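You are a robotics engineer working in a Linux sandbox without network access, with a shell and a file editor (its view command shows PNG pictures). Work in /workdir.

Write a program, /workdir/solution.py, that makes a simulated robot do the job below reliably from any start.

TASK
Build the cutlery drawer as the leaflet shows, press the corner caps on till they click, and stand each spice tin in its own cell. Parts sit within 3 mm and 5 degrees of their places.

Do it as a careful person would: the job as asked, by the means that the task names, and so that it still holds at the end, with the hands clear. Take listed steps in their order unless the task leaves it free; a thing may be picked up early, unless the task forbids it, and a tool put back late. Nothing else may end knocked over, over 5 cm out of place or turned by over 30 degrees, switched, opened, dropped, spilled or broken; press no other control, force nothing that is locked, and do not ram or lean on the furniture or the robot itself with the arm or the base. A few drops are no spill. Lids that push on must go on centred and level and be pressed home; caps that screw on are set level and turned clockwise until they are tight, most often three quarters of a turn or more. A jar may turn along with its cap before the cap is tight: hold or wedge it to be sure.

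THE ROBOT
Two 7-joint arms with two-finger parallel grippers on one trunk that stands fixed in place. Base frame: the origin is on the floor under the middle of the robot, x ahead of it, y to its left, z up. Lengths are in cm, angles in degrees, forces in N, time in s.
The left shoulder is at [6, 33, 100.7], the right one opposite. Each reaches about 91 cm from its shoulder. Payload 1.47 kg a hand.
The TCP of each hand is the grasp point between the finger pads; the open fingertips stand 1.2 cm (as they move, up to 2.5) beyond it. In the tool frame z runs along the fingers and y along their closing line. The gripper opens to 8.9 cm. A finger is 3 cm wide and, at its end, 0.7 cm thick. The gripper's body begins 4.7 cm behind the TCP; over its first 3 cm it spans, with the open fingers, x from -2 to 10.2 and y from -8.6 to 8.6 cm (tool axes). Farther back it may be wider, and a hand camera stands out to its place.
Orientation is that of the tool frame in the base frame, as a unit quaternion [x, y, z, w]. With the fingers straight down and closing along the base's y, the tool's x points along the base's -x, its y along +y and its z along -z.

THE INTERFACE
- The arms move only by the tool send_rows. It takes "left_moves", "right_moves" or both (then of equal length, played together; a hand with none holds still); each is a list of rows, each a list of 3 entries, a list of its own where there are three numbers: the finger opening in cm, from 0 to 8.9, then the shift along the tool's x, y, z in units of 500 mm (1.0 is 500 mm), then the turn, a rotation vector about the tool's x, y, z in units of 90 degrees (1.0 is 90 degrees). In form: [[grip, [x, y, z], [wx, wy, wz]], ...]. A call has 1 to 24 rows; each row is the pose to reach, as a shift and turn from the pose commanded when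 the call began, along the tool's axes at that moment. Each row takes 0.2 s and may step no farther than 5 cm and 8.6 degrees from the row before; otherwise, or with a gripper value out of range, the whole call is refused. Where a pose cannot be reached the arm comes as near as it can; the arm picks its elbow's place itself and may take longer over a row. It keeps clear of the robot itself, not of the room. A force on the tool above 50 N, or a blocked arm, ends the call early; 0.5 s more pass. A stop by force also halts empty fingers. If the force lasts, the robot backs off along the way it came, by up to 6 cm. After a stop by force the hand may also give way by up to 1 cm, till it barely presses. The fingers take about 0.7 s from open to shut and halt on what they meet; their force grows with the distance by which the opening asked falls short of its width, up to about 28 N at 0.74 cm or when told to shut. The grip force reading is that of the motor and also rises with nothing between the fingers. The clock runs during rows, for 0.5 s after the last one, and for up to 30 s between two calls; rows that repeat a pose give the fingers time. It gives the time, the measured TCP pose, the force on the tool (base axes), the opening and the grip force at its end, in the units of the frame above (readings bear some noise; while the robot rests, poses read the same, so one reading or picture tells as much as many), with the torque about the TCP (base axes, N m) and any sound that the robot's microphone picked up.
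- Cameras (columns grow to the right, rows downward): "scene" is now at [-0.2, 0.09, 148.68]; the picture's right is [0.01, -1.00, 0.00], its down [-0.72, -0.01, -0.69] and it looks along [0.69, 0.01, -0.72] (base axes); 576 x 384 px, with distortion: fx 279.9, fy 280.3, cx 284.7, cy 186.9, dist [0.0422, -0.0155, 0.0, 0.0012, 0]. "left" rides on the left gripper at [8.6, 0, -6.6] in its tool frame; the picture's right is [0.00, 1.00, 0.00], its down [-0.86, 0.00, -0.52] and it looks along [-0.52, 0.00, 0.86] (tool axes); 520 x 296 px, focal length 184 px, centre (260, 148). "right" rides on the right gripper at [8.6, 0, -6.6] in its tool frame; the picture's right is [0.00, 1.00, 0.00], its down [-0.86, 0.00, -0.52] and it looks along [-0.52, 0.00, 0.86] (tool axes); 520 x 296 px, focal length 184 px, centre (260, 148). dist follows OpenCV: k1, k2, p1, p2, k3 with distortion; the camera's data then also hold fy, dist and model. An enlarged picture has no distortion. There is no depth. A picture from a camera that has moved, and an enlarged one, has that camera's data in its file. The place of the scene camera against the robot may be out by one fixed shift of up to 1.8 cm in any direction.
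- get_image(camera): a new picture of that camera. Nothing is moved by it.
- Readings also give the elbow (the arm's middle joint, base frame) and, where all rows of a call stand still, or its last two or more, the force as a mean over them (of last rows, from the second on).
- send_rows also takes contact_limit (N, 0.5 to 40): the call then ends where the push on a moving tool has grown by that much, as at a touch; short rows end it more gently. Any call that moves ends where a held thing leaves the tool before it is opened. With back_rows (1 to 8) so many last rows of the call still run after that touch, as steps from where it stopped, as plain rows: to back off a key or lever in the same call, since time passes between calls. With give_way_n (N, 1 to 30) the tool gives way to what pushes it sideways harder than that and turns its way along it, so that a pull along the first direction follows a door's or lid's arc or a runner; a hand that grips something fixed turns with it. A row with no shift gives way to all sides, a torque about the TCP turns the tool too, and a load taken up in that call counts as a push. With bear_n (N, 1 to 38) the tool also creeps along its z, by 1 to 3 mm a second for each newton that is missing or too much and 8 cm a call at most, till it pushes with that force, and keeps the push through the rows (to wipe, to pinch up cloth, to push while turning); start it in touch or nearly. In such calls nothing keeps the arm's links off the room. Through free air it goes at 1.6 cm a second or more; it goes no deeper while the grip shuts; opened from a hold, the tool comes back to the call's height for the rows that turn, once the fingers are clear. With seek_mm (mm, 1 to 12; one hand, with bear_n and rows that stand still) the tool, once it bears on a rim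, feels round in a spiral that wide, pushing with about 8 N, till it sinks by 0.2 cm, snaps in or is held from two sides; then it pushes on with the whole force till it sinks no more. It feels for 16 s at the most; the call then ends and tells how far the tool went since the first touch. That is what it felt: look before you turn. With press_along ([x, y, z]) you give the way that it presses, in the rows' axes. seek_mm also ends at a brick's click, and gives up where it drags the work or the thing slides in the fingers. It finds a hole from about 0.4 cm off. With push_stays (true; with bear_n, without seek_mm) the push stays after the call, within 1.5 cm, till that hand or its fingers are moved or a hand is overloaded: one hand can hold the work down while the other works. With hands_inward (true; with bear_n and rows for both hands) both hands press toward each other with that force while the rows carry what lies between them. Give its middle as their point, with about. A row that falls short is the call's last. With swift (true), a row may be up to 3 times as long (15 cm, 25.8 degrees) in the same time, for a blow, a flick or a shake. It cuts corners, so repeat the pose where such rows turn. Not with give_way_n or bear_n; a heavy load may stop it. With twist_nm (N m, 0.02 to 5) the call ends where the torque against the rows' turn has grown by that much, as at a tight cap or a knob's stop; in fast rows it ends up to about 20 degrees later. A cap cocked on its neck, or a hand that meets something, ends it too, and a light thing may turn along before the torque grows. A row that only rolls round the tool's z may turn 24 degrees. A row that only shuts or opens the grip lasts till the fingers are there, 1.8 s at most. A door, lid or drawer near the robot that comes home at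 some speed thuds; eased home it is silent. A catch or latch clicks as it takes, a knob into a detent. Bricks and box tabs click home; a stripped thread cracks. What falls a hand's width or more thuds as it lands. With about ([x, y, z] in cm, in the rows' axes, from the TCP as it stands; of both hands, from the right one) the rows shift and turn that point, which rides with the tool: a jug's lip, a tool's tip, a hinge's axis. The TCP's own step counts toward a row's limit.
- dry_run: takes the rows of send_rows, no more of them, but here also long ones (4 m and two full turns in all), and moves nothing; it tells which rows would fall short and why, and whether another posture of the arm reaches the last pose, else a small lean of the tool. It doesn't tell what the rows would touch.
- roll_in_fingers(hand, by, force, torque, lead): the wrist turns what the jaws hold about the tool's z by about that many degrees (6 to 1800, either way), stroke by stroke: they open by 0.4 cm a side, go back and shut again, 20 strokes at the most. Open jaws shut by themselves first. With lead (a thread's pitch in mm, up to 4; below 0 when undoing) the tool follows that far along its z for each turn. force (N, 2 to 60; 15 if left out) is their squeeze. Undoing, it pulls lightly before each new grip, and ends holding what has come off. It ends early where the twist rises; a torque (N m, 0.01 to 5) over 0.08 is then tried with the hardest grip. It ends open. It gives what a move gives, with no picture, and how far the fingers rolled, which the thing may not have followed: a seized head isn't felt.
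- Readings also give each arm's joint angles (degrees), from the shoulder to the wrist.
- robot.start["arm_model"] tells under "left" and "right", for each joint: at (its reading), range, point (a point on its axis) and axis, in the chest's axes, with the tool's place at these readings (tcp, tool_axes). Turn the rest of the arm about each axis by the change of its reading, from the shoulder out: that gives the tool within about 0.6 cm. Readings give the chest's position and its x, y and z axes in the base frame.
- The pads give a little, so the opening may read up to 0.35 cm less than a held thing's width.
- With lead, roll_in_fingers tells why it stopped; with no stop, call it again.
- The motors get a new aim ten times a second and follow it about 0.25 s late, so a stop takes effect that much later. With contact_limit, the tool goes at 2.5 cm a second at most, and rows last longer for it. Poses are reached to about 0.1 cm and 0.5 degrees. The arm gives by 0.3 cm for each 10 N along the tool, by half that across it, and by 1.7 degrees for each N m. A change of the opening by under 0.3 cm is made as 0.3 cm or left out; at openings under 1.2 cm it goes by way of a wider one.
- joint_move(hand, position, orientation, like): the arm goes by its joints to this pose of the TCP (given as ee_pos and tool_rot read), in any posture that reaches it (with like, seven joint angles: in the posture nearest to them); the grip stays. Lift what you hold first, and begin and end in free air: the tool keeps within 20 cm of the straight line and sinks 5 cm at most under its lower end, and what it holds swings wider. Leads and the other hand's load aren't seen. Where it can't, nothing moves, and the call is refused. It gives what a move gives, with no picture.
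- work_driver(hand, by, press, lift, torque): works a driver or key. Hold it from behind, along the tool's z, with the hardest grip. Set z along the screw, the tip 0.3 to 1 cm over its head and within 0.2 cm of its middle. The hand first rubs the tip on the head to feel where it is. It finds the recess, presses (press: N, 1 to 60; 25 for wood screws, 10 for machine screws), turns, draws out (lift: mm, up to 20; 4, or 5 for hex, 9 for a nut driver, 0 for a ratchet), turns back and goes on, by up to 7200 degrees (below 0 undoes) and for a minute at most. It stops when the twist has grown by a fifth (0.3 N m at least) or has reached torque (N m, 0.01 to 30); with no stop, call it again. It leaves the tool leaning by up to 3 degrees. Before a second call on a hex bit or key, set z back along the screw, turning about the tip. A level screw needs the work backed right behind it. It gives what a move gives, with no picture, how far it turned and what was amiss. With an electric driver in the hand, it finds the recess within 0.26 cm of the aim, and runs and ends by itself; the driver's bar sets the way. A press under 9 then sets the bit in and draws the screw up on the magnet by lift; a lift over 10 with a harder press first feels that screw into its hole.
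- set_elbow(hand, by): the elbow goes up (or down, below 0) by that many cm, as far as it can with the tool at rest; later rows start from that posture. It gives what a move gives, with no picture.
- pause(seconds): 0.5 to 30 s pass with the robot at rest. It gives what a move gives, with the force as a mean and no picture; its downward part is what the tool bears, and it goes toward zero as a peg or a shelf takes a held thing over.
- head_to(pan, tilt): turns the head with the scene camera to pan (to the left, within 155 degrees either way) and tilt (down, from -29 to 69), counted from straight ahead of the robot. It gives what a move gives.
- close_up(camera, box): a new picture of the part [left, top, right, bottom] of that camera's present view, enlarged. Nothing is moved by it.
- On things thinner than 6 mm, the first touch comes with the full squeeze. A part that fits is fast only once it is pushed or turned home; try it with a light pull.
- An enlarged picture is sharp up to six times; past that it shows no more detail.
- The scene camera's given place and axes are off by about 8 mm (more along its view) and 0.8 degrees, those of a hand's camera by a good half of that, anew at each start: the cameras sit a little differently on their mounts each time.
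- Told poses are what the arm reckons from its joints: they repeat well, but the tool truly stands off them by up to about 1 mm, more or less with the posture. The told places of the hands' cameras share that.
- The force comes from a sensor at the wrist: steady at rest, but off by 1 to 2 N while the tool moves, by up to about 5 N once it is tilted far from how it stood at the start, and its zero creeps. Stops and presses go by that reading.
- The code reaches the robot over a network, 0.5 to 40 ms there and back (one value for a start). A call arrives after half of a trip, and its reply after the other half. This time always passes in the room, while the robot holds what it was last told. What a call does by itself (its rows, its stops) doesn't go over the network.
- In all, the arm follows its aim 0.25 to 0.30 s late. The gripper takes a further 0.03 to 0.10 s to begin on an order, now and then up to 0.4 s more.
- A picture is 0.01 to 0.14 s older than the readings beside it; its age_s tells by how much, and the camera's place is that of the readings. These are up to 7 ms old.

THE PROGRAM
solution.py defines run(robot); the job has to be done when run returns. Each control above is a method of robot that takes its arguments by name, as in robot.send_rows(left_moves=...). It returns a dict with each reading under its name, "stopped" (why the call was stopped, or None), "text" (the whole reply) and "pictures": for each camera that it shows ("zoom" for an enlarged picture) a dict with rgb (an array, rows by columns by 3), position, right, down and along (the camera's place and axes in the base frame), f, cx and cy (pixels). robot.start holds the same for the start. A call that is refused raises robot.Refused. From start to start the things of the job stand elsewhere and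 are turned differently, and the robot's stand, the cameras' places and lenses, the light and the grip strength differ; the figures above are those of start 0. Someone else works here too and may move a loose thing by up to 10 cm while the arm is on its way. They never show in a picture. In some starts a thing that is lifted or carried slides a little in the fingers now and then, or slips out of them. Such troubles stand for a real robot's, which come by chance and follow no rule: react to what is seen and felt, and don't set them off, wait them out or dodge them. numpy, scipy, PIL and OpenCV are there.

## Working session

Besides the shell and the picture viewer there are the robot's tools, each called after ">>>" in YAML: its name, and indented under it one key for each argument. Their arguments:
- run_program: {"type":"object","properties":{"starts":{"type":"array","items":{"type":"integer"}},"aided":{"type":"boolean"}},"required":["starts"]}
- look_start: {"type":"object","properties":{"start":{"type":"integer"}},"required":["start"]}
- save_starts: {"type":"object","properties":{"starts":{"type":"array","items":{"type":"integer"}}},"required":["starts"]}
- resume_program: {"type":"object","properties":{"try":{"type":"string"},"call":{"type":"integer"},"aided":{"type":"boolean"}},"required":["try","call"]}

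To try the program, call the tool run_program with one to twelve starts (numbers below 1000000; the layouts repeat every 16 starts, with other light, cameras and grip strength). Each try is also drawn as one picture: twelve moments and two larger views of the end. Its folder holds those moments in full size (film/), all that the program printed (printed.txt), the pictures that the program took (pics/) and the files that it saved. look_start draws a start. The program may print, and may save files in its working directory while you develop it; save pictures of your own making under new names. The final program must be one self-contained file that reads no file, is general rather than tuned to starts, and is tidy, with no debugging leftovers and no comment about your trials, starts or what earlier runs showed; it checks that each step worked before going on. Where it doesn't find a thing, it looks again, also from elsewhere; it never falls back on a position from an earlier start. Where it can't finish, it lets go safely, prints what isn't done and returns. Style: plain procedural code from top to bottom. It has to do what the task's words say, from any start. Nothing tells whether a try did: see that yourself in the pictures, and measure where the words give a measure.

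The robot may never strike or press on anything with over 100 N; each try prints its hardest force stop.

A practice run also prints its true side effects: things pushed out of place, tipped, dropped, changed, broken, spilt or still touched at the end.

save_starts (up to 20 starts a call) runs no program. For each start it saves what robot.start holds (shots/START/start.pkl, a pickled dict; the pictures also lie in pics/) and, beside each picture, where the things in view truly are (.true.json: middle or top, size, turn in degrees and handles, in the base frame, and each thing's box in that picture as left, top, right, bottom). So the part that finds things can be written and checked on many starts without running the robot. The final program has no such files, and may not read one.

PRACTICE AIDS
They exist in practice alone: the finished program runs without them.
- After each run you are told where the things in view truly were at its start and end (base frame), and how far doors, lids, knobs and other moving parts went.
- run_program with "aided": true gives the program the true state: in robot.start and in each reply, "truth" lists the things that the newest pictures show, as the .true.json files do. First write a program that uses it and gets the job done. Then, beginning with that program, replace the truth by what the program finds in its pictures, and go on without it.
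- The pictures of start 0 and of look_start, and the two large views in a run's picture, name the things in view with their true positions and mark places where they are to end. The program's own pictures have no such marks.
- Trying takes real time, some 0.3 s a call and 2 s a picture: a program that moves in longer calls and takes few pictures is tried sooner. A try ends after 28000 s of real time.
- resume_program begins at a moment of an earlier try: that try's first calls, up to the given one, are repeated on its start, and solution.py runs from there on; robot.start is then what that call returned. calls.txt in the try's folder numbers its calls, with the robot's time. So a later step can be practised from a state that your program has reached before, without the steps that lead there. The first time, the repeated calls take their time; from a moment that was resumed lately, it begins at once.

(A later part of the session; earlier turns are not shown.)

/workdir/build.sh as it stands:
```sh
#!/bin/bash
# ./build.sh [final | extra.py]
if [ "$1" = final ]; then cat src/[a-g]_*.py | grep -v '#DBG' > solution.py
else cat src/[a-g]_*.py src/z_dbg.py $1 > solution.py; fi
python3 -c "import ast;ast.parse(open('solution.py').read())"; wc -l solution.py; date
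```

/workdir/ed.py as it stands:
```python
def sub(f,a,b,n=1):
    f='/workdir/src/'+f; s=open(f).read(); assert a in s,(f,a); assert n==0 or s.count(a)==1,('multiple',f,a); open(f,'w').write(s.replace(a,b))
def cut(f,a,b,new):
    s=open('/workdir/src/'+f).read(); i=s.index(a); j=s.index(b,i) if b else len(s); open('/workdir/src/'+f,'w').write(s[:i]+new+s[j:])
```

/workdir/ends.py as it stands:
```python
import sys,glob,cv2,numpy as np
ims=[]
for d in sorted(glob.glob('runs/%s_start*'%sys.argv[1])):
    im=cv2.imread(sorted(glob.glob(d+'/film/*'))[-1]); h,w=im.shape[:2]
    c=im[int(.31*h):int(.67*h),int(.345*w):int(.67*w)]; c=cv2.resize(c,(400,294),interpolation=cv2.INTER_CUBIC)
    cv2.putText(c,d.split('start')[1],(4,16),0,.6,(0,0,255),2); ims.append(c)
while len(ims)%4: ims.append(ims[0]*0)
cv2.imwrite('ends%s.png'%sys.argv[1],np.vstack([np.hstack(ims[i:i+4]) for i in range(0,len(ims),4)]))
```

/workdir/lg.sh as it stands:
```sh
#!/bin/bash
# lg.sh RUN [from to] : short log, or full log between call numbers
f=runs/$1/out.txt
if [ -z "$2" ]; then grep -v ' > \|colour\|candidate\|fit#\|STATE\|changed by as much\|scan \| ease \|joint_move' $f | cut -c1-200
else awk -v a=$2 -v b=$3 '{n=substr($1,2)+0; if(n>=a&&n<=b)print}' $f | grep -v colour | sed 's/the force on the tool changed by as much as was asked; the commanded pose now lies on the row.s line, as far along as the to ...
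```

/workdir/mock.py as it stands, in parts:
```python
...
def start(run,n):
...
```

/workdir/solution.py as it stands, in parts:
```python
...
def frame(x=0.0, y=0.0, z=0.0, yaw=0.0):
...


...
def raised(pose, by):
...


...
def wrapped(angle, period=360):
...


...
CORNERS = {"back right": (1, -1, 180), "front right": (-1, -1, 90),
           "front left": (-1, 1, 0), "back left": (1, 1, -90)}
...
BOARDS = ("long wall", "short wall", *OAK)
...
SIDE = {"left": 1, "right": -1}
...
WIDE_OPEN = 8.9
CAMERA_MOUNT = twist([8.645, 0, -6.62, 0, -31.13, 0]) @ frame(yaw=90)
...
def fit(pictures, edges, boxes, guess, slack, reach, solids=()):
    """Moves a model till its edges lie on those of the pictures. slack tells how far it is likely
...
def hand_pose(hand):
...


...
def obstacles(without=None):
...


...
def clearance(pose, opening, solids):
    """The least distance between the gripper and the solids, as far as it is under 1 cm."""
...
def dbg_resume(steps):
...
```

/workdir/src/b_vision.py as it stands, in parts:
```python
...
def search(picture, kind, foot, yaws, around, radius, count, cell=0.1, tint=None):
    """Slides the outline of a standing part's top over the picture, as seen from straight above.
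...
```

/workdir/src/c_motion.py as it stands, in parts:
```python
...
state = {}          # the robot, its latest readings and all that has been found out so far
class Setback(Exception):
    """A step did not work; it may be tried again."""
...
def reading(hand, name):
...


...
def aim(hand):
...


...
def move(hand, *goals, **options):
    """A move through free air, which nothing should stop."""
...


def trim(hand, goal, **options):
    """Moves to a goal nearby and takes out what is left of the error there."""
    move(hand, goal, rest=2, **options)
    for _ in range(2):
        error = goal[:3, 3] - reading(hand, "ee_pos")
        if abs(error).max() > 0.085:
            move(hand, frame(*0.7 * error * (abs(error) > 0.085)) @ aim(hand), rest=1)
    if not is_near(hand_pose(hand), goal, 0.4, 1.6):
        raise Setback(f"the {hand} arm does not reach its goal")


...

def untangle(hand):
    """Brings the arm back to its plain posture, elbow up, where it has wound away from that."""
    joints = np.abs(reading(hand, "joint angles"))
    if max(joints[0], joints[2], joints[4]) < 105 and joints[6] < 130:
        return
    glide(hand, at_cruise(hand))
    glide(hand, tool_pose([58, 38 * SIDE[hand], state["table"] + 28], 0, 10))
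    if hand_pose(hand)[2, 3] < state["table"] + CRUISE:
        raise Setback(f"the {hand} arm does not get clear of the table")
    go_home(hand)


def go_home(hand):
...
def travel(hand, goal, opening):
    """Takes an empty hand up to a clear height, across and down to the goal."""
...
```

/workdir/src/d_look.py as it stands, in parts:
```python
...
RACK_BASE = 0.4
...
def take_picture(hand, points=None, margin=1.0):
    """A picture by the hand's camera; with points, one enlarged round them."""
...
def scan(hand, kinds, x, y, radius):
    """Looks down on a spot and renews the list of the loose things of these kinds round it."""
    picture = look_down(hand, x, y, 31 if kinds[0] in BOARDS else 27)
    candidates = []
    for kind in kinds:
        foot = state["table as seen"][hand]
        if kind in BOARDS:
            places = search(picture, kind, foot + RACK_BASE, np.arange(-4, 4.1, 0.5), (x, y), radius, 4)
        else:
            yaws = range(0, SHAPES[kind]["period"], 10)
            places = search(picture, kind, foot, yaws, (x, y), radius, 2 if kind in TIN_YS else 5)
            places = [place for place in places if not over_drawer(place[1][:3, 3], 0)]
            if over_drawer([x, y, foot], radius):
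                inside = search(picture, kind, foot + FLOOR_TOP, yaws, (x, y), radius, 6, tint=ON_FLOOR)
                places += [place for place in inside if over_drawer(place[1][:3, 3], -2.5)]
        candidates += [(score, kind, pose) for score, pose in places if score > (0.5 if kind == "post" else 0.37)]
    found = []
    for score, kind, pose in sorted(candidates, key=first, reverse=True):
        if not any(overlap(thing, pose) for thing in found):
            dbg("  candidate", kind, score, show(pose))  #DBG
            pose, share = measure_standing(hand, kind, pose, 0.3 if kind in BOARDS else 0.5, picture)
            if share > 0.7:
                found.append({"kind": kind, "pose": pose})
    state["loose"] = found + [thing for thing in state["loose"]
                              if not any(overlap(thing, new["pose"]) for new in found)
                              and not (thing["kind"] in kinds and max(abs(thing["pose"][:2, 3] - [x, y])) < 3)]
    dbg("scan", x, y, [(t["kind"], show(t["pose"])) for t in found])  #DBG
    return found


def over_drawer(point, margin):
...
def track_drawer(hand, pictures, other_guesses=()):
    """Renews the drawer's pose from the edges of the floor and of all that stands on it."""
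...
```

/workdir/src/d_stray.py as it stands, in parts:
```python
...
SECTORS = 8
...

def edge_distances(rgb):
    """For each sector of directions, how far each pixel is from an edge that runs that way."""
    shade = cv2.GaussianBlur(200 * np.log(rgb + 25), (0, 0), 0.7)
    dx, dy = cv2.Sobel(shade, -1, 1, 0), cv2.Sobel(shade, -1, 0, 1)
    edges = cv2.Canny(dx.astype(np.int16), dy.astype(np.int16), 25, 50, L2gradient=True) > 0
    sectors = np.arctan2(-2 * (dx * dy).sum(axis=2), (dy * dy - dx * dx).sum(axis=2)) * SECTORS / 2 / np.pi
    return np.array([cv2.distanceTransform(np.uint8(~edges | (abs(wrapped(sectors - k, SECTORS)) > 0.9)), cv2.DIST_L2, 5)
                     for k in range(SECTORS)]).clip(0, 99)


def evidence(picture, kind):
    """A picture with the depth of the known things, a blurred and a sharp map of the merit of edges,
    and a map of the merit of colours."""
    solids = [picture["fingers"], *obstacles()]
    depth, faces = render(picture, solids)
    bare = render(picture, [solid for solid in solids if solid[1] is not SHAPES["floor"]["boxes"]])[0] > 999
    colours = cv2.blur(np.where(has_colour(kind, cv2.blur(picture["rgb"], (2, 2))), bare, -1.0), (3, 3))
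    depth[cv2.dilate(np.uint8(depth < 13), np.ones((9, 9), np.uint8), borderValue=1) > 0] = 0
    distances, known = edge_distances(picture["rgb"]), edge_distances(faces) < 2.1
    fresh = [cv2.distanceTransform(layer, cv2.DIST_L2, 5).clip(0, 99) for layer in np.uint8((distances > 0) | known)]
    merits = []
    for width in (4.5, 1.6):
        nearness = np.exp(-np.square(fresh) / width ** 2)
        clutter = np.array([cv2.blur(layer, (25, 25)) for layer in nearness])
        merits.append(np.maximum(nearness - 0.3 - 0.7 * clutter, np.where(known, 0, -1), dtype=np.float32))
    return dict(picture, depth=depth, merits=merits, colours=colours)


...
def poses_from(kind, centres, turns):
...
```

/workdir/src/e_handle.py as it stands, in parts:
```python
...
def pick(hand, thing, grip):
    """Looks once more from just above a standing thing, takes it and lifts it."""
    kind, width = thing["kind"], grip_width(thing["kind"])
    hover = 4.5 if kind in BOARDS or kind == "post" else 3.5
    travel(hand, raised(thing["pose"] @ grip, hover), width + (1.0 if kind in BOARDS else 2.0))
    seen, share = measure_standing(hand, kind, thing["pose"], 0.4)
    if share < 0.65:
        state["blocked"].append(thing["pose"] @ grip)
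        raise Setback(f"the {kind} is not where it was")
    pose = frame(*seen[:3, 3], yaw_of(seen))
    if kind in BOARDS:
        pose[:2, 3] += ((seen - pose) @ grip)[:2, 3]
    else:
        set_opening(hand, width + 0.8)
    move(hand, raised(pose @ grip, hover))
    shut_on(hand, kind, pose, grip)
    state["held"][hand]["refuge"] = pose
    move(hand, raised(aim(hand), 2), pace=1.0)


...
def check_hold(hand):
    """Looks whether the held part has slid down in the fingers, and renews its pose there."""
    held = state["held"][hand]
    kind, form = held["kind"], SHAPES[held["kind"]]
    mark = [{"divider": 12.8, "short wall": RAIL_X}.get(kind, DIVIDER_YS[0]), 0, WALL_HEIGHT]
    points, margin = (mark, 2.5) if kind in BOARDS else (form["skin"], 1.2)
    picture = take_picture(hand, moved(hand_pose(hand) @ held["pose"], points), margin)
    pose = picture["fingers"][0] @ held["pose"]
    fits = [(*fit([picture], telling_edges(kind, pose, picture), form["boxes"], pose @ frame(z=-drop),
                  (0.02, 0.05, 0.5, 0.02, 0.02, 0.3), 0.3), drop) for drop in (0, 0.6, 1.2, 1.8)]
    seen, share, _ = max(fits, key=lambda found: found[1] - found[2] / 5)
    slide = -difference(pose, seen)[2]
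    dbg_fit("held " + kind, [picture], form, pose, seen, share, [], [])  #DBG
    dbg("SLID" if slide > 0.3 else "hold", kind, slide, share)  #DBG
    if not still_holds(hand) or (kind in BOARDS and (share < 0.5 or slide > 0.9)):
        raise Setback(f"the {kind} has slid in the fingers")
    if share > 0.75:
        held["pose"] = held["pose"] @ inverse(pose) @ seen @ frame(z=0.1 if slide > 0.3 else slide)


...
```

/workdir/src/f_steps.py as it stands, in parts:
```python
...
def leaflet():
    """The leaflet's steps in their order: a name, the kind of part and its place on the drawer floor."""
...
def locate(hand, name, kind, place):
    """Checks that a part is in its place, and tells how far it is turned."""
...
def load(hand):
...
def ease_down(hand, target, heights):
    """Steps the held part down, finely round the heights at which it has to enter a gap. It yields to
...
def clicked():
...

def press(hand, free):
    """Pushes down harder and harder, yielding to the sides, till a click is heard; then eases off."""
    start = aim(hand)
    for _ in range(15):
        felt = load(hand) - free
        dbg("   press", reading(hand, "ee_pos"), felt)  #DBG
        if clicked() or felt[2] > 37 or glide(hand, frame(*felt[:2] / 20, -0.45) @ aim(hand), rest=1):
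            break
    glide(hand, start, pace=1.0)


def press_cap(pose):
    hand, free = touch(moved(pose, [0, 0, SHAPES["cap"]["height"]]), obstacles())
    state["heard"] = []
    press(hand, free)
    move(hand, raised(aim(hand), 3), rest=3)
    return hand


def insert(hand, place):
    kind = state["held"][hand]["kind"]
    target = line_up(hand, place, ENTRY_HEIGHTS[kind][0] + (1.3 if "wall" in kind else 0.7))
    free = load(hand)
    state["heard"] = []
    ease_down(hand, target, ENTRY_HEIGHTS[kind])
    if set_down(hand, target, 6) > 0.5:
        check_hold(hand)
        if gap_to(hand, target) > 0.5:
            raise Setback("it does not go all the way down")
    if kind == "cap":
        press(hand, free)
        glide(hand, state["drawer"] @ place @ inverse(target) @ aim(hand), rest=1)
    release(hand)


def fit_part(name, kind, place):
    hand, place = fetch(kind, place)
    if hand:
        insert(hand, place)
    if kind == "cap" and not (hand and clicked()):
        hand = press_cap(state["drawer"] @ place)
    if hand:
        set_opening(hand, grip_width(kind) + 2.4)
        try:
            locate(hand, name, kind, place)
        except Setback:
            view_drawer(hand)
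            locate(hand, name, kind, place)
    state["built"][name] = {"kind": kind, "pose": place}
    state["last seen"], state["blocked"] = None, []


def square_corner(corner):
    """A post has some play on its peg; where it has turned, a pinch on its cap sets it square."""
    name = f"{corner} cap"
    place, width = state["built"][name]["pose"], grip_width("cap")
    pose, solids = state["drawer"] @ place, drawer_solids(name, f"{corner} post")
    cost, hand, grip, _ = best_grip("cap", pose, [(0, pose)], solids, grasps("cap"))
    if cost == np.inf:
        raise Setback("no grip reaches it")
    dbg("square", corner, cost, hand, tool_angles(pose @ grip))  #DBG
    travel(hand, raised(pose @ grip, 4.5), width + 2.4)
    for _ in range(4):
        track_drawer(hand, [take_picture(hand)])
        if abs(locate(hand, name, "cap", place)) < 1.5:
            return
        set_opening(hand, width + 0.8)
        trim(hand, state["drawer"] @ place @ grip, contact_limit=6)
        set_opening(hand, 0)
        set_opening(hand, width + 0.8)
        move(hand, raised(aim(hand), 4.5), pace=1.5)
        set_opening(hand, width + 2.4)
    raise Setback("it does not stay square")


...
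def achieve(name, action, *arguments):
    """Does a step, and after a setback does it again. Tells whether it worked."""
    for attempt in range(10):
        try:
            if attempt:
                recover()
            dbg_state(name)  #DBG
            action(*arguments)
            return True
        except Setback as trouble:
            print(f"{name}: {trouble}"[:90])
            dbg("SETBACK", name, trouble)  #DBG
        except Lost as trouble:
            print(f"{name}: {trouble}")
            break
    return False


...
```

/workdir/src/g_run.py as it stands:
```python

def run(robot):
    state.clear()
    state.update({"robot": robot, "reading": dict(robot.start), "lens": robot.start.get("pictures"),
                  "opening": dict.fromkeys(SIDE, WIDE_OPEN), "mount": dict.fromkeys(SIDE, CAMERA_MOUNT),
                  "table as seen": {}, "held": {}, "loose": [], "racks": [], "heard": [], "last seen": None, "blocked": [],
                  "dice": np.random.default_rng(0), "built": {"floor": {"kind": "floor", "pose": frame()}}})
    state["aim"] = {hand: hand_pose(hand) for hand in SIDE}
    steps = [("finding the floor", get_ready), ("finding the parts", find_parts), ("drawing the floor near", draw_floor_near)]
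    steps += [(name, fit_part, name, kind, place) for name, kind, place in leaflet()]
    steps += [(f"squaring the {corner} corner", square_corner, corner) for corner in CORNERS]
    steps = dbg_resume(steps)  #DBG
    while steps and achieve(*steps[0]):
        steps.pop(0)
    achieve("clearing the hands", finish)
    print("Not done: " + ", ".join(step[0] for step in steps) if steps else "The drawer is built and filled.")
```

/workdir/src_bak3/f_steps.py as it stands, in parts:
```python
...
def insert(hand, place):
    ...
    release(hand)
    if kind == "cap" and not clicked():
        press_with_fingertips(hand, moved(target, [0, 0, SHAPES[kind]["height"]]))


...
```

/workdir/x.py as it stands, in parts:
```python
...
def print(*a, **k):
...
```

View /workdir/ends030.png

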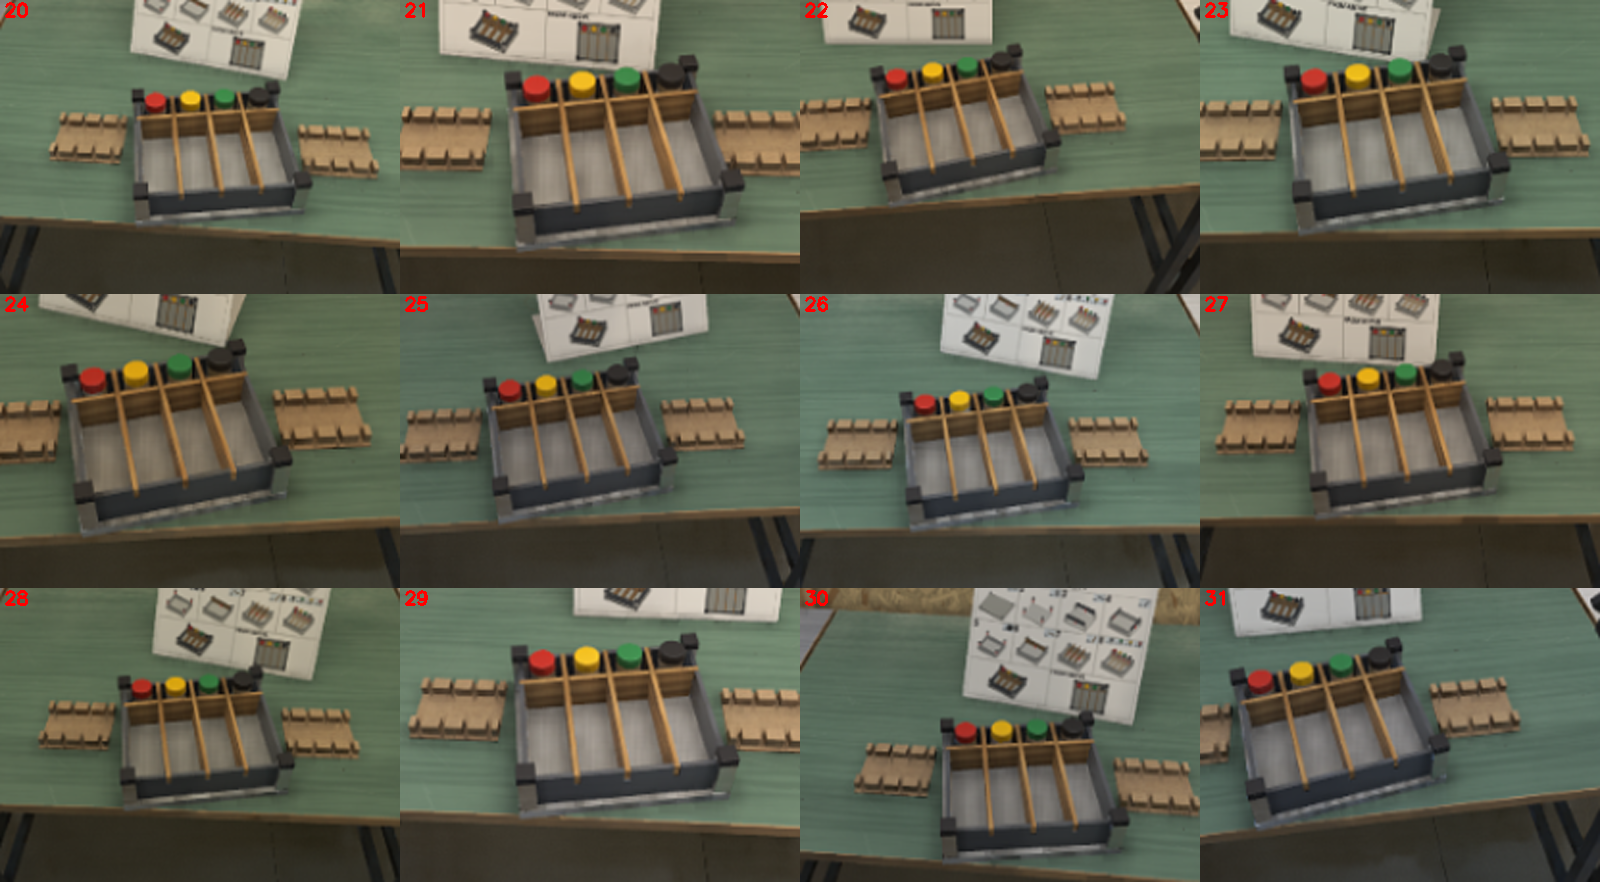

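```bash
cd /workdir; grep "fit#.*drawer" runs/030_start21/out.txt | cut -c1-120 | head -14; ./lg.sh 030_start21 332 350 | cut -c1-190
```

```text
[99 102s]    fit#31 drawer (69.48 -0.44 74.03 y2.6) d [ 0.03  0.03 -0.   -0.   -0.   -0.09] 1.00 []
[111 127s]    fit#32 drawer (64.82 -2.70 74.03 y8.9) d [ 0.03  0.02 -0.   -0.   -0.   -0.03] 0.98 []
[146 180s]    fit#42 drawer (64.82 -2.73 74.04 y8.9) d [-0.01 -0.03  0.    0.   -0.   -0.03] 1.00 []
[193 250s]    fit#52 drawer (64.78 -2.70 74.02 y9.0) d [-0.03  0.03 -0.01 -0.    0.    0.09] 0.98 []
[222 288s]    fit#59 drawer (64.84 -2.73 73.97 y9.0) d [ 0.04 -0.04 -0.    0.   -0.   -0.04] 1.00 []
[249 324s]    fit#64 drawer (64.79 -2.78 73.96 y8.9) d [-0.05 -0.04 -0.02 -0.    0.   -0.02] 1.00 []
[275 358s]    fit#68 drawer (64.82 -2.74 73.96 y8.8) d [ 0.04  0.03 -0.02  0.   -0.   -0.09] 0.97 []
[311 401s]    fit#72 drawer (64.83 -2.79 74.02 y8.8) d [ 0.   -0.05  0.04 -0.   -0.   -0.03] 0.98 []
[343 442s]    fit#75 drawer (64.85 -2.72 74.03 y9.0) d [ 0.02  0.07  0.   -0.   -0.    0.14] 0.98 []
[399 537s]    fit#81 drawer (64.87 -2.77 73.98 y8.9) d [ 0.02 -0.05  0.01  0.    0.   -0.01] 0.94 []
[436 582s]    fit#85 drawer (64.88 -2.79 73.95 y8.9) d [-0.   -0.03 -0.02  0.    0.   -0.03] 0.95 []
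[493 662s]    fit#94 drawer (64.83 -2.79 74.05 y9.0) d [-0.05  0.01  0.02  0.    0.    0.09] 0.99 []
[527 704s]    fit#101 drawer (64.85 -2.83 73.94 y8.9) d [ 0.01 -0.04 -0.03  0.   -0.   -0.13] 0.93 []
[559 743s]    fit#108 drawer (64.91 -2.69 73.96 y9.1) d [ 0.08  0.13 -0.01  0.   -0.    0.2 ] 0.93 []
[334 426s] fit#73 long wall (52.55 -4.80 75.78 y-80.9) d [ 0.11 0.05 0.16 -0.01 -0.07 0.26] 0.93 [1. 1.]
[334 426s] locate front wall [ 0.11 0.05 0.16 -0.01 -0.07 0.26] 0.93 None
[334 426s] STATE saved right wall
[334 426s] plan short wall (68.65 16.78 74.38 y2.6) 2.76 right [-0.59 0. 5.79] [ 2.63 36. 0.04] [ 8.81 36. -0. ] True
[335 431s] > left 16 [60.06 45.98 99.07] [-0.23 15.06 -0.08] e [ 0.06 -0.02 0.07] [-0.23 0.06 -0.08] 3.16 [-0.7, 1.0, 0.2] [-0.13, -0.08, -0.03] [-86 20 78 111 -21 52 0]
[336 436s] > right 23 [68.17 16.73 84.44] [ 2.65 35.99 -0.37] e [ 0.07 -0.07 -0.26] [ 0.02 -0.01 -0.4 ] 1.85 [-0.3, 0.3, -0.2] [-0.02, -0.05, -0.03] [ 38 60 10 57 -47 43 68]
[339 436s] fit#74 short wall (69.03 16.95 74.38 y2.4 lean0.8) d [ 0.38 0.15 0. -0.83 0. -0.21] 0.22 [0.14 0.42]
[339 436s] SETBACK right wall the short wall is not where it was
[340 438s] > left 1 [60.02 46.02 99.07] [-0.23 15.06 -0.08] e [0.02 0.02 0.07] [-0.23 0.06 -0.08] 3.16 [-0.7, 0.9, 0.2] [-0.12, -0.09, -0.03] [-86 20 78 111 -21 52 0]
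[341 440s] > right 7 [68.07 16.83 92.39] [ 2.65 36.14 -0.25] e [-0.03 0.03 -0.11] [ 0.02 0.14 -0.17] 1.85 [-0.2, 0.2, -0.6] [0.0, -0.07, -0.02] [ 38 55 12 54 -43 50 62]
[342 442s] > right 10 [59.9 -3.42 95.74] [ 8.93 31.18 -0.22] e [ 0. -0.02 -0.16] [ 0.12 0.18 -0.22] 8.88 [-0.2, 0.4, -0.3] [-0.04, -0.04, -0.03] [ 14 13 17 114 -33 28 47]
[343 442s] fit#75 drawer (64.85 -2.72 74.03 y9.0) d [ 0.02 0.07 0. -0. -0. 0.14] 0.98 []
[343 442s] STATE saved right wall
[344 445s] > right 12 [ 59.95 -46.01 98.97] [-0.12 14.93 0.13] e [-0.05 -0.01 -0.03] [-0.12 -0.07 0.13] 8.88 [0.0, 0.0, -0.3] [0.01, 0.01, 0.0] [-14 5 0 111 5 49 -18]
[345 448s] > left 9 [61.72 28.8 94.9 ] [ 0. 31.1 -0.23] e [0.02 0. 0. ] [ 0. 0.1 -0.23] 8.88 [-0.8, 1.0, 0.2] [-0.11, -0.08, -0.06] [-69 8 73 130 -26 18 25]
[347 450s] > left 9 [53.75 17.83 94.91] [ 0. 30.85 0.12] e [0.05 0.03 0.01] [ 0. -0.15 0.12] 8.88 [-0.6, 0.8, 0.3] [-0.09, -0.05, -0.05] [-104 13 124 138 -48 27 56]
[349 452s] > left 1 [53.75 17.83 94.9 ] [ 0. 30.85 0.12] e [0.05 0.03 0. ] [ 0. -0.1 0.08] 8.88 [-0.5, 0.9, 0.1] [-0.1, -0.05, -0.05] [-104 13 124 138 -48 27 56]
[350 453s] > left 6 [ 58.06 37.99 102.1 ] [-0.35 9.98 0.03] e [ 0.06 -0.01 0.1 ] [-0.35 -0.02 0.03] 8.88 [-0.9, 0.4, 0.4] [-0.06, -0.13, 0.0] [-88 22 92 109 -25 64 12]
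```

```bash
cd /workdir && ./lg.sh 030_start24 882 893 | cut -c1-200; echo; ./lg.sh 030_start30 466 480 | cut -c1-200
```

```text
[882 1139s] fit#150 cap (54.83 -17.82 81.81 y98.9) d [-0.05 0.02 0.06 -0. -0. -0.15] 1.00 [1. 1.]
[882 1139s] locate front right cap [-0.05 0.02 0.06 -0. -0. -0.15] 1.00 None
[882 1139s] STATE saved squaring the front left corner
[882 1139s] square front left 0.13 right [ 9.09 20. -0. ]
[883 1143s] > left 17 [59.98 46.1 99. ] [-0.12 15.06 0.02] e [-0.02 0.1 0. ] [-0.12 0.06 0.02] 5.12 [-0.2, 0.4, -0.3] [-0.05, -0.04, -0.02] [ -3 5 -12 111 7 49 -19]
[884 1148s] > right 20 [49.8 11.77 89.3 ] [ 9.08 20.09 -0.09] e [ 0. -0.03 -0.1 ] [-0.01 0.09 -0.09] 5.12 [-1.2, 0.2, 2.0] [-0.04, -0.08, -0.03] [105 52 -72 100 49 50 11]
[885 1148s] fit#151 drawer (64.79 -1.01 74.05 y9.0) d [-0.03 -0.03 0.01 0. -0. -0.12] 0.97 []
[886 1148s] fit#152 cap (50.16 11.87 81.91 y8.9) d [ 0.06 -0. 0.05 -0. 0. -0.03] 1.00 [1. 1.]
[886 1148s] locate front left cap [ 0.06 -0. 0.05 -0. 0. -0.03] 1.00 None
[886 1148s] STATE saved squaring the back left corner
[886 1148s] square back left 10.70 left [-81.03 55. 0. ]
[887 1149s] > right 1 [49.75 11.83 92.45] [ 9.08 20.09 -0.09] e [-0.05 0.03 -0.05] [-0. 0.06 -0.07] 5.12 [-1.5, 0.2, 2.3] [-0.03, -0.09, -0.04] [106 51 -76 98 48 54 11]
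[888 1152s] > right 13 [ 58.08 -38.02 101.99] [0.12 9.87 0.22] e [ 0.08 -0.02 -0.01] [ 0.12 -0.13 0.22] 5.12 [-0.9, 0.8, 1.8] [-0.11, -0.11, -0.03] [ 75 22 -92 108 27 65 -25]
[888 1152s] SETBACK squaring the back left corner joint_move was refused: it found no way there; nothing moved
[889 1153s] > left 1 [59.99 45.96 98.99] [-0.12 14.93 0.02] e [-0.01 -0.04 -0.01] [-0.12 -0.07 0.02] 5.12 [-0.2, 0.2, -0.3] [-0.03, -0.03, -0.01] [ -3 5 -12 111 7 49 -19]
[890 1154s] > right 1 [ 58.05 -38. 101.95] [0.12 9.87 0.1 ] e [ 0.05 0. -0.05] [ 0.12 -0.13 0.1 ] 5.12 [-0.7, 0.3, 1.8] [-0.03, -0.07, -0.02] [ 76 22 -92 109 27 64 -25]
[891 1157s] > right 14 [59.78 -1.57 95.88] [ 9.17 31.17 -0.29] e [-0.02 0.03 -0.02] [ 0.2 0.17 -0.29] 8.88 [-2.0, 0.0, 2.3] [-0.01, -0.1, -0.03] [100 41 -77 110 48 35 -6]
[892 1157s] fit#153 drawer (64.80 -1.03 74.05 y9.1) d [ 0.01 -0.02 0.01 0. 0. 0.13] 0.97 []
[892 1157s] STATE saved squaring the back left corner
[892 1157s] square back left 10.65 left [-80.9 55. -0. ]
[893 1160s] > right 12 [ 60. -45.99 98.98] [ 0.12 15.29 0.1 ] e [ 0. 0.01 -0.02] [0.12 0.29 0.1 ] 8.88 [-0.9, 0.4, 2.0] [-0.05, -0.06, -0.03] [ 57 22 -80 110 33 55 -37]

[466 609s] > left 19 [60.01 46.58 80.58] [-59.37 19.79 0.15] e [-0.09 -0.02 -0.02] [-0.21 -0.21 0.15] 4.72 [0.3, -1.2, -0.4] [0.16, 0.03, 0.02] [ 111 -43 -125 111 -22 40 -67]
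[467 609s] fit#93 cap (60.29 46.30 73.94 y31.0) d [-0.03 -0.02 0.02 -0. -0. 0.13] 1.00 [1. 1.]
[468 610s] > left 2 [60.01 46.58 80.58] [-59.37 19.79 0.15] e [-0.06 -0.01 -0.01] [-0.15 -0.14 0.11] 3.53 [0.1, -1.1, -0.5] [0.14, -0.01, 0.03] [ 111 -43 -125 111 -22 40 -67]
[469 611s] > left 1 [60.1 46.59 80.54] [-59.37 19.79 0.15] e [ 0. -0.01 -0.06] [-0.34 -0.21 0.15] 3.53 [0.1, -0.9, -0.1] [0.13, 0.01, 0.02] [ 111 -43 -125 111 -22 40 -66]
[470 613s] > left 3 [60.09 46.64 77.07] [-59.37 19.79 0.15] e [-0.01 0.04 -0.03] [-0.34 -0.21 0.15] 3.53 [0.3, -1.2, -0.3] [0.16, 0.03, 0.02] [ 113 -46 -129 111 -25 36 -66]
[471 614s] > left 2 [60.08 46.63 77.06] [-59.37 19.79 0.15] e [-0.02 0.03 -0.04] [-0.34 -0.21 0.15] 2.81 [0.1, -1.2, -0.3] [0.16, 0.01, 0.02] [ 113 -46 -129 111 -25 36 -66]
[471 614s] picked cap 2.81 27.8
[472 616s] > left 3 [60.1 46.74 79.1 ] [-59.37 19.79 0.15] e [0. 0.14 0. ] [-0.34 -0.21 0.15] 2.81 [0.1, -0.8, -0.4] [0.1, 0.01, 0.02] [ 111 -45 -126 111 -24 39 -66]
[473 622s] ! send_rows ['left hand out of reach, approached as far as the arm can: row 24 (row 24: joint 1 at its end (1 is at the shoulder); short by 0.6 cm and 0.0 degrees)']
[473 622s] > left 24 [ 59.24 -13.56 86.82] [-81.19 19.54 0.21] e [0. 0. 0.] [0. 0. 0.] 2.81 [0.1, -1.1, -0.1] [0.16, 0.01, 0.0] [175 -80 -92 73 -75 72 -14]
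[473 622s] SETBACK front right cap the left arm was stopped: out of reach
[474 623s] ! send_rows ['left hand out of reach, approached as far as the arm can: row 2 (row 2: joint 1 at its end (1 is at the shoulder); short by 0.7 cm and 0.0 degrees)']
[474 623s] > left 5 [ 59.36 -13.41 88.24] [-80.86 19.62 0.23] e [0. 0. 0.] [0. 0. 0.] 2.81 [0.1, -0.8, -0.6] [0.1, 0.0, 0.0] [175 -81 -89 72 -78 75 -13]
[475 624s] ! send_rows ['left hand out of reach, approached as far as the arm can: row 1 (row 1: joint 1 at its end (1 is at the shoulder); short by 3.2 cm and 0.0 degrees)']
[475 624s] > left 1 [ 59.46 -13.26 89.22] [-80.86 19.7 0.14] e [0. 0. 0.] [0. 0. 0.] 2.81 [0.0, -1.2, 0.1] [0.18, 0.0, 0.01] [176 -80 -88 72 -77 76 -14]
[476 627s] > left 13 [ 57.89 38.03 101.87] [ 0.12 9.87 -0.12] e [-0.11 0.03 -0.13] [ 0.12 -0.13 -0.12] 2.81 [0.4, -1.2, -0.6] [0.16, 0.05, 0.03] [104 -64 -71 105 -65 92 36]
[477 630s] joint_move left [4.1, 1.5, -12.5, 109.5, 2.1, 59.3, -9.5]
[478 633s] > left 15 [60.11 46.63 83.1 ] [-58.96 19.64 0.12] e [0.01 0.03 0. ] [ 0.08 -0.16 0.12] 2.81 [-0.1, -1.1, -0.4] [0.15, -0.02, 0.03] [ -15 24 -5 110 30 46 -100]
[479 635s] > left 3 [60.09 46.58 81.53] [-58.96 19.64 0.12] e [-0.01 -0.02 -0.07] [ 0.08 -0.16 0.12] 2.81 [0.3, -1.0, -0.2] [0.15, 0.03, 0.02] [ -16 26 -5 110 32 44 -102]
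[480 638s] > left 13 [60.1 46.61 77.55] [-58.96 19.64 0.12] e [ 0. 0.01 -0.05] [ 0.08 -0.16 0.12] 2.81 [0.3, -1.2, -0.4] [0.16, 0.03, 0.02] [ -16 31 -3 110 34 40 -104]
```

```bash
cd /workdir; ./lg.sh 030_start31 452 482 | grep -v " > " | cut -c1-170; ./lg.sh 030_start31 483 530 | grep -v " > \| ease " | cut -c1-150
```

```text
[452 585s] fit#87 held short wall (62.62 13.83 85.23 y8.8) d [-0. -0.03 -0.82 0. -0. -0.13] 0.79 []
[452 585s] SLID short wall 0.82 0.79
[454 585s] fit#88 drawer (65.02 -1.05 73.95 y9.2) d [-0.01 -0.02 -0. -0. 0. 0.02] 0.96 []
[456 587s] lined up [0.02 0.06 0.03 0.19 0.21 0.17]
[457 589s] ease 6.72 [-5.1 0.42 4. ] [ 0.09 -0.05 0. ] [-0.13 -0.07] 0
[458 592s] ease 6.64 [-2.89 0.26 1.4 ] [-0.03 -0.05 -0.06] [-0.16 -0.07] 1
[460 594s] ease 6.41 [-2.81 0.15 3. ] [ 0.02 -0.13 -0.02] [-0.25 0.05] 0
[461 598s] ease 6.37 [-0.92 -0.05 -0. ] [ 0.01 -0.09 -0. ] [-0.3 0.03] 1
[462 599s] ease 6.23 [-2.7 0.23 2.2 ] [-0.02 -0.26 -0.02] [-0.33 0.03] 0
[463 603s] ease 6.16 [-0.25 -0.26 0.2 ] [ 0.02 -0.03 0.02] [-0.44 0.07] 1
[464 604s] ease 5.94 [-0.61 -0. -0.1 ] [ 0.02 -0. 0.03] [-0.39 0.08] 0
[465 605s] ease 5.70 [-0.36 0.26 0.1 ] [0. 0.02 0. ] [-0.38 0.05] 0
[466 606s] ease 5.41 [-0.2 0.03 -0. ] [0.01 0.03 0. ] [-0.47 0.09] 0
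[467 608s] ease 4.76 [-0.02 -0.1 -0.1 ] [0.07 0.05 0.05] [-0.42 0.09] 0
[468 609s] ease 4.23 [-0.13 -0.18 -0.4 ] [ 0.03 -0.05 0.04] [-0.43 0.08] 0
[469 610s] ease 3.83 [-1.2 0.09 4.3 ] [0.07 0.19 0.02] [-0.38 0.09] 0
[470 614s] ease 3.65 [ 1.74 -1.8 -1.5 ] [-0.03 0. 0.04] [-0.36 0.04] 1
[472 616s] ease 3.14 [ 1.18 -0.19 2.9 ] [0.04 0.2 0.03] [-0.32 0.04] 0
[473 619s] ease 2.98 [-1.58 0.25 -1.3 ] [0.08 0.07 0.01] [-0.26 0. ] 1
[475 622s] ease 2.56 [ 2.58 -0.32 2.1 ] [ 0.02 0.12 -0.01] [-0.24 0.09] 0
[477 624s] ease 1.92 [1.18 0.42 2.4 ] [ 0.03 0.18 -0.02] [-0.22 0.05] 0
[478 627s] ease 1.85 [-1.15 0.39 -1. ] [ 0.05 -0.01 -0.04] [-0.06 -0.02] 1
[479 628s] ease 1.32 [1.56 0.25 2.9 ] [0.05 0.18 0. ] [-0.1 0.04] 0
[480 632s] ease 1.31 [0.42 0.74 3.6 ] [ 0.05 -0.05 0. ] [-0. 0.03] 1
[481 636s] ease 1.30 [0.08 0.49 3.7 ] [ 0.01 -0.17 -0. ] [0. 0.05] 2
[481 636s] SETBACK left wall it does not go in
[485 646s] ! send_rows ["stopped in row 13 (left hand): TOUCH"]
[485 646s] set_down 1.33 [-0.8 0.4 0.5]
[488 653s] ! send_rows ["stopped in row 9 (left hand): TOUCH"]
[488 653s] set_down 1.32 [-2.1 0.8 2.4]
[494 662s] fit#89 drawer (65.02 -1.01 73.96 y9.0) d [ 0.01 0.04 0. 0. -0. -0.12] 0.99 []
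[494 662s] STATE saved left wall
[502 673s] STRAY#90 rough short wall [69.35 28.19 77.32] up [ 0. -0. 1.] yaw 0 S 2.07 [2.25 2.2 ] None
[510 687s] STRAY#91 close short wall [69.38 28.16 77.3 ] up [-0. -0.01 1. ] yaw 0 S 1.91 [2.13 2.05] None
[510 687s] plan short wall (69.38 28.16 74.35 y0.2) 0.38 left [-0.59 0. 5.79] [ 0.16 36. 0. ] [ 9.05 36. 0. ] True
[514 691s] fit#92 short wall (69.47 28.18 74.35 y0.2) d [ 0.09 0.02 0. -0.15 -0. 0.05] 1.00 [1. 1.]
[517 696s] picked short wall 0.81 27.7
[520 701s] fit#93 held short wall (62.67 13.74 85.92 y9.0) d [ 0. -0.01 -0.19 0. 0. -0.05] 1.00 []
[520 701s] hold short wall 0.19 1.00
[522 701s] fit#94 drawer (64.98 -0.97 73.97 y8.9) d [-0.03 0.05 0.02 -0. 0. -0.1 ] 0.98 []
[524 703s] lined up [-0.01 0.04 0.02 0.06 -0. 0.07]
```

```bash
cd /workdir && python3 - <<'E'
import glob,re,collections,numpy as np
d=collections.defaultdict(list)
for f in glob.glob('runs/02[5-9]*/out.txt')+glob.glob('runs/030*/out.txt'):
    L=open(f).read().split('\n')
    for i,l in enumerate(L):
        m=re.search(r'\] (hold|SLID) ([a-z ]+) (-?[\d.]+) ([\d.]+)',l)
        if m:
            d[m[2]].append(float(m[3]))
            if float(m[3])>0.3 or float(m[4])<0.75:
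                nxt=next((x for x in L[i:] if 'SETBACK' in x or 'locate' in x and 'post' not in x or 'STATE' in x),'')
                sw=0
                for x in L[i:]:
                    if x==nxt: break
                    sw+= bool(re.search(r'ease .* [123]$',x))
                print(f[5:16],m[2],m[3],m[4],'sweeps',sw,'->',nxt[:70])
for k,v in d.items(): print(k,len(v),np.percentile(v,[0,5,50,90,95]).round(2))
E
```

```text
027_start3/ long wall 0.31 1.00 sweeps 0 -> [448 643s] locate front wall [ 0.11 -0.07 -0.05  0.01  0.04  0.09] 0.8
027_start10 long wall -0.14 0.73 sweeps 0 -> [410 524s] locate front wall [ 0.07  0.06  0.12 -0.01 -0.06 -0.13] 0.8
025_start9/ cap 0.46 1.00 sweeps 0 -> [510 682s] locate front right cap [-0.02 -0.01  0.06  0.   -0.    0.15
025_start9/ cap 0.02 0.61 sweeps 0 -> [539 722s] locate front left cap [-0.02 -0.08  0.02  0.    0.   -0.16]
027_start11 short wall 0.47 1.00 sweeps 0 -> [397 509s] locate left wall [ 0.18  0.    0.05 -0.   -0.04 -0.04] 0.88
027_start11 rail 0.52 1.00 sweeps 0 -> [505 693s] locate cross rail [-0.08 -0.04  0.03  0.    0.01 -0.12] 0.9
027_start12 short wall 1.38 0.81 sweeps 0 -> [354 463s] SETBACK right wall the short wall has slid in the fingers
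027_start8/ long wall 1.96 0.81 sweeps 0 -> [274 370s] SETBACK back wall the long wall has slid in the fingers
027_start8/ long wall 0.66 1.00 sweeps 0 -> [375 504s] locate front wall [ 0.02  0.09  0.12 -0.01 -0.05  0.04] 0.8
027_start8/ long wall 0.59 0.79 sweeps 0 -> [375 504s] locate front wall [ 0.02  0.09  0.12 -0.01 -0.05  0.04] 0.8
027_start8/ short wall 0.32 1.00 sweeps 0 -> [414 554s] locate right wall [ 0.01 -0.01  0.04  0.   -0.04 -0.2 ] 0.7
025_start0/ pepper 0.35 1.00 sweeps 0 -> [861 1172s] locate pepper tin [ 0.    0.   -0.05  0.    0.   -1.8 ] 1.
027_start2/ post 1.84 0.89 sweeps 0 -> [237 310s] STATE saved back left post
027_start2/ cap 0.16 0.67 sweeps 0 -> [606 838s] locate back right cap [ 0.11 -0.02  0.1  -0.   -0.    0.01]
030_start20 cap 0.05 0.72 sweeps 0 -> [533 668s] locate front left cap [ 0.01 -0.04  0.04  0.   -0.    0.26]
030_start23 cap 0.01 0.67 sweeps 0 -> [518 654s] locate front left cap [ 0.03  0.02  0.04 -0.   -0.   -0.04]
030_start27 cap 0.08 0.56 sweeps 0 -> [521 656s] locate front left cap [ 0.09 -0.02  0.02  0.    0.    0.23]
030_start29 cap 0.40 0.88 sweeps 0 -> [453 574s] locate back right cap [-0.02  0.03  0.1   0.   -0.   -0.02]
030_start31 short wall 0.82 0.79 sweeps 8 -> [481 636s] SETBACK left wall it does not go in
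030_start31 pepper 0.70 0.91 sweeps 0 -> [1121 1539s] locate pepper tin [-0.05  0.01 -0.07 -0.   -0.   -1.28] 1
post 116 [-0.09 -0.05 -0.    0.06  0.1 ]
long wall 57 [-0.23 -0.19  0.11  0.21  0.37]
short wall 54 [0.1  0.12 0.2  0.27 0.37]
rail 20 [-0.09 -0.07  0.2   0.22  0.24]
divider 60 [-0.27 -0.19 -0.03  0.03  0.04]
paprika 18 [0.08 0.08 0.15 0.18 0.19]
basil 18 [0.1  0.11 0.14 0.21 0.21]
pepper 18 [0.07 0.1  0.18 0.27 0.4 ]
cap 72 [-0.23 -0.05  0.04  0.11  0.22]
turmeric 17 [0.08 0.09 0.13 0.16 0.19]
```

```bash
cd /workdir && python3 - <<'E'
from ed import sub,cut
# no boards on the floor's own edge
sub('d_look.py','''            places = search(picture, kind, foot + RACK_BASE, np.arange(-4, 4.1, 0.5), (x, y), radius, 4)
''','''            places = search(picture, kind, foot + RACK_BASE, np.arange(-4, 4.1, 0.5), (x, y), radius, 4)
            places = [place for place in places if not over_drawer(place[1][:3, 3], 1.2)]
''')
sub('e_handle.py','slide > 0.9)','slide > 0.75)')
sub('c_motion.py','''def untangle(hand):
    """Brings the arm back to its plain posture, elbow up, where it has wound away from that."""
    joints = np.abs(reading(hand, "joint angles"))
    if max(joints[0], joints[2], joints[4]) < 105 and joints[6] < 130:
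        return
''','''def is_wound(hand):
    joints = abs(reading(hand, "joint angles"))
    return joints[[0, 2, 4]].max() > 105 or joints[6] > 130


def untangle(hand):
    """Brings the arm back to its plain posture, elbow up, where it has wound away from that."""
    if not is_wound(hand):
        return
''')
sub('c_motion.py','''does not get clear of the table")
    go_home(hand)''','''does not get clear of the table")
    go_home(hand)''')
sub('e_handle.py','''    travel(hand, raised(thing["pose"] @ grip, hover), width + (1.0 if kind in BOARDS else 2.0))
''','''    for _ in range(2):
        travel(hand, raised(thing["pose"] @ grip, hover), width + (1.0 if kind in BOARDS else 2.0))
        if not is_wound(hand):
            break
''')
sub('f_steps.py','''    for _ in range(4):
        track_drawer(hand, [take_picture(hand)])
        if abs(locate(hand, name, "cap", place)) < 1.5:''','''    for allowed in (1.5, 3, 3, 3):
        track_drawer(hand, [take_picture(hand)])
        if abs(locate(hand, name, "cap", place)) < allowed:''')
sub('f_steps.py','''    state["heard"] = []
    press(hand, free)
    move(hand, raised(aim(hand), 3), rest=3)
    return hand''','''    press(hand, free)
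    move(hand, raised(aim(hand), 3), rest=3)
    if not clicked():
        raise Setback("it does not click")
    return hand''')
sub('f_steps.py','''    free = load(hand)
    state["heard"] = []
''','''    free = load(hand)
''')
sub('f_steps.py','''    if kind == "cap" and not (hand and clicked()):''','''    if kind == "cap" and not clicked():''')
sub('f_steps.py','''    state["last seen"], state["blocked"] = None, []''','''    state["last seen"], state["blocked"], state["heard"] = None, [], []''')
E
./build.sh final; awk 'length>120{print FILENAME": "FNR": "$0}' solution.py; grep -n "dbg\|DBG" solution.py; grep -n "heard" solution.py
```

```text
1850 solution.py
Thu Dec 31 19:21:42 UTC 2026
solution.py: 898:     return np.array([cv2.distanceTransform(np.uint8(~edges | (abs(wrapped(sectors - k, SECTORS)) > 0.9)), cv2.DIST_L2, 5)
solution.py: 973:     lean = dice.uniform(-1, 1, (count, 3)) * ([45, 15, 15] if kind in BOARDS else 45) * dice.integers(2, size=(count, 3))
solution.py: 1007:             poses = poses_from(kind, centres[..., 0], poses[:, :3, :3] @ Rotation.from_rotvec(nudges[:, 3:]).as_matrix())
solution.py: 1494:     opening = max(openings, key=lambda opening: min(clearance(goal, opening, obstacles()), 0.2) - opening / 100 * (brush > 0))
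solution.py: 1588:     """The loose part of a kind that is handiest for a place, freshly seen with its neighbours; None if there is none."""
solution.py: 1841:                   "table as seen": {}, "held": {}, "loose": [], "racks": [], "heard": [], "last seen": None, "blocked": [],
solution.py: 1844:     steps = [("finding the floor", get_ready), ("finding the parts", find_parts), ("drawing the floor near", draw_floor_near)]
382:    state["heard"] += [line for line in reply["text"].splitlines() if line.startswith("heard")]
1710:    return any("snap" in sound or "click" in sound for sound in state["heard"])
1714:    """Pushes down harder and harder, yielding to the sides, till a click is heard; then eases off."""
1761:    state["last seen"], state["blocked"], state["heard"] = None, [], []
1841:                  "table as seen": {}, "held": {}, "loose": [], "racks": [], "heard": [], "last seen": None, "blocked": [],
```

```bash
cd /workdir && python3 - <<'E'
from ed import sub,cut
sub('f_steps.py','''    free = load(hand)
    ease_down(''','''    free, state["heard"] = load(hand), []
    ease_down(''')
sub('d_stray.py','''    return np.array([cv2.distanceTransform(np.uint8(~edges | (abs(wrapped(sectors - k, SECTORS)) > 0.9)), cv2.DIST_L2, 5)
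                     for k in range(SECTORS)]).clip(0, 99)''','''    return distances_from([edges & (abs(wrapped(sectors - k, SECTORS)) <= 0.9) for k in range(SECTORS)])''')
sub('d_stray.py','''def edge_distances(rgb):''','''def distances_from(masks):
    return np.clip([cv2.distanceTransform(np.uint8(~mask), cv2.DIST_L2, 5) for mask in masks], 0, 99)


def edge_distances(rgb):''')
sub('d_stray.py','''    fresh = [cv2.distanceTransform(layer, cv2.DIST_L2, 5).clip(0, 99) for layer in np.uint8((distances > 0) | known)]
    merits = []
''','''    fresh, merits = distances_from((distances == 0) & ~known), []
''')
sub('d_stray.py','''    lean = dice.uniform(-1, 1, (count, 3)) * ([45, 15, 15] if kind in BOARDS else 45) * dice.integers(2, size=(count, 3))
''','''    lean = dice.uniform(-1, 1, (count, 3)) * ([45, 15, 15] if kind in BOARDS else 45)
    lean *= dice.integers(2, size=(count, 3))
''')
sub('d_stray.py','''            poses = poses_from(kind, centres[..., 0], poses[:, :3, :3] @ Rotation.from_rotvec(nudges[:, 3:]).as_matrix())
''','''            turns = poses[:, :3, :3] @ Rotation.from_rotvec(nudges[:, 3:]).as_matrix()
            poses = poses_from(kind, centres[..., 0], turns)
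''')
sub('f_rescue.py','''    opening = max(openings, key=lambda opening: min(clearance(goal, opening, obstacles()), 0.2) - opening / 100 * (brush > 0))
''','''    rooms = np.minimum([clearance(goal, opening, obstacles()) for opening in openings], 0.2)
    opening = openings[np.argmax(rooms - openings / 100 * (brush > 0))]
''')
sub('f_steps.py','''"""The loose part of a kind that is handiest for a place, freshly seen with its neighbours; None if there is none."""''','''"""The loose part of a kind that is handiest for a place, freshly seen with its neighbours, or None."""''')
sub('f_steps.py','''        except Setback as trouble:
            print(f"{name}: {trouble}"[:90])
''','''        except (Setback, ValueError, cv2.error) as trouble:
            print(f"{name}: {trouble}")
''')
sub('f_steps.py','''    """Does a step, and after a setback does it again. Tells whether it worked."""''','''    """Does a step, and does it again after a setback or a picture with nothing to fit. Tells whether it worked."""''')
open('src/g_run.py','w').write('''

def run(robot):
    state.clear()
    state.update({
        "robot": robot, "reading": dict(robot.start), "lens": robot.start.get("pictures"),
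        "opening": dict.fromkeys(SIDE, WIDE_OPEN), "mount": dict.fromkeys(SIDE, CAMERA_MOUNT), "table as seen": {},
        "built": {"floor": {"kind": "floor", "pose": frame()}}, "loose": [], "racks": [], "held": {},
        "last seen": None, "blocked": [], "heard": [], "dice": np.random.default_rng(0),
    })
    state["aim"] = {hand: hand_pose(hand) for hand in SIDE}
    steps = [("finding the floor", get_ready), ("finding the parts", find_parts),
             ("drawing the floor near", draw_floor_near)]
    steps += [(name, fit_part, name, kind, place) for name, kind, place in leaflet()]
    steps += [(f"squaring the {corner} corner", square_corner, corner) for corner in CORNERS]
    steps = dbg_resume(steps)  #DBG
    while steps and achieve(*steps[0]):
        steps.pop(0)
    if not achieve("clearing the hands", finish):
        steps.append(("clearing the hands", finish))
    print("Not done: " + ", ".join(step[0] for step in steps) if steps else "The drawer is built and filled.")
''')
E
./build.sh final; awk 'length>120{print FILENAME": "FNR": "$0}' solution.py
cat > lint.py <<'E'
import ast,builtins,re,symtable
src=open('solution.py').read(); tree=ast.parse(src)
top=symtable.symtable(src,'s','exec'); defined={s.get_name() for s in top.get_symbols() if s.is_assigned() or s.is_imported() or s.is_namespace()}
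def walk(t):
    for s in t.get_symbols():
        if s.is_global() and s.get_name() not in defined and not hasattr(builtins,s.get_name()): print('undefined',t.get_name(),s.get_name())
    for c in t.get_children(): walk(c)
walk(top)
for n in defined:
    if len(re.findall(r'\b%s\b'%n,src))<2: print('unused global',n)
for f in ast.walk(tree):
    if isinstance(f,ast.FunctionDef):
        st={n.id for n in ast.walk(f) if isinstance(n,ast.Name) and isinstance(n.ctx,ast.Store)}|{a.arg for a in f.args.args}
        ld={n.id for n in ast.walk(f) if isinstance(n,ast.Name) and isinstance(n.ctx,ast.Load)}
        for n in st-ld-{'_'}: print('unused local',f.name,n)
E
python3 lint.py; ./build.sh; OMP_NUM_THREADS=1 timeout 300 python3 t12.py 030_start24 "True" 0;  OMP_NUM_THREADS=1 timeout 300 python3 t12.py 030_start24 "True" 1; grep STRAY runs/030_start24/out.txt | cut -c1-120
```

```text
1859 solution.py
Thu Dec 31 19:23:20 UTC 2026
unused global run
1953 solution.py
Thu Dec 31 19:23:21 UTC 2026
24 83 rough cap old ? new ? S 3.00
24 84 close cap old ? new ? S 2.18
[442 572s] STRAY#83 rough cap [71.2  -5.62 76.33] up [ 0.07 -0.03  1.  ] yaw 11 S 3.00 [3.69 3.69] None
[454 585s] STRAY#84 close cap [71.17 -5.63 76.35] up [-0.02 -0.04  1.  ] yaw -169 S 2.25 [2.9 2.9] None
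```

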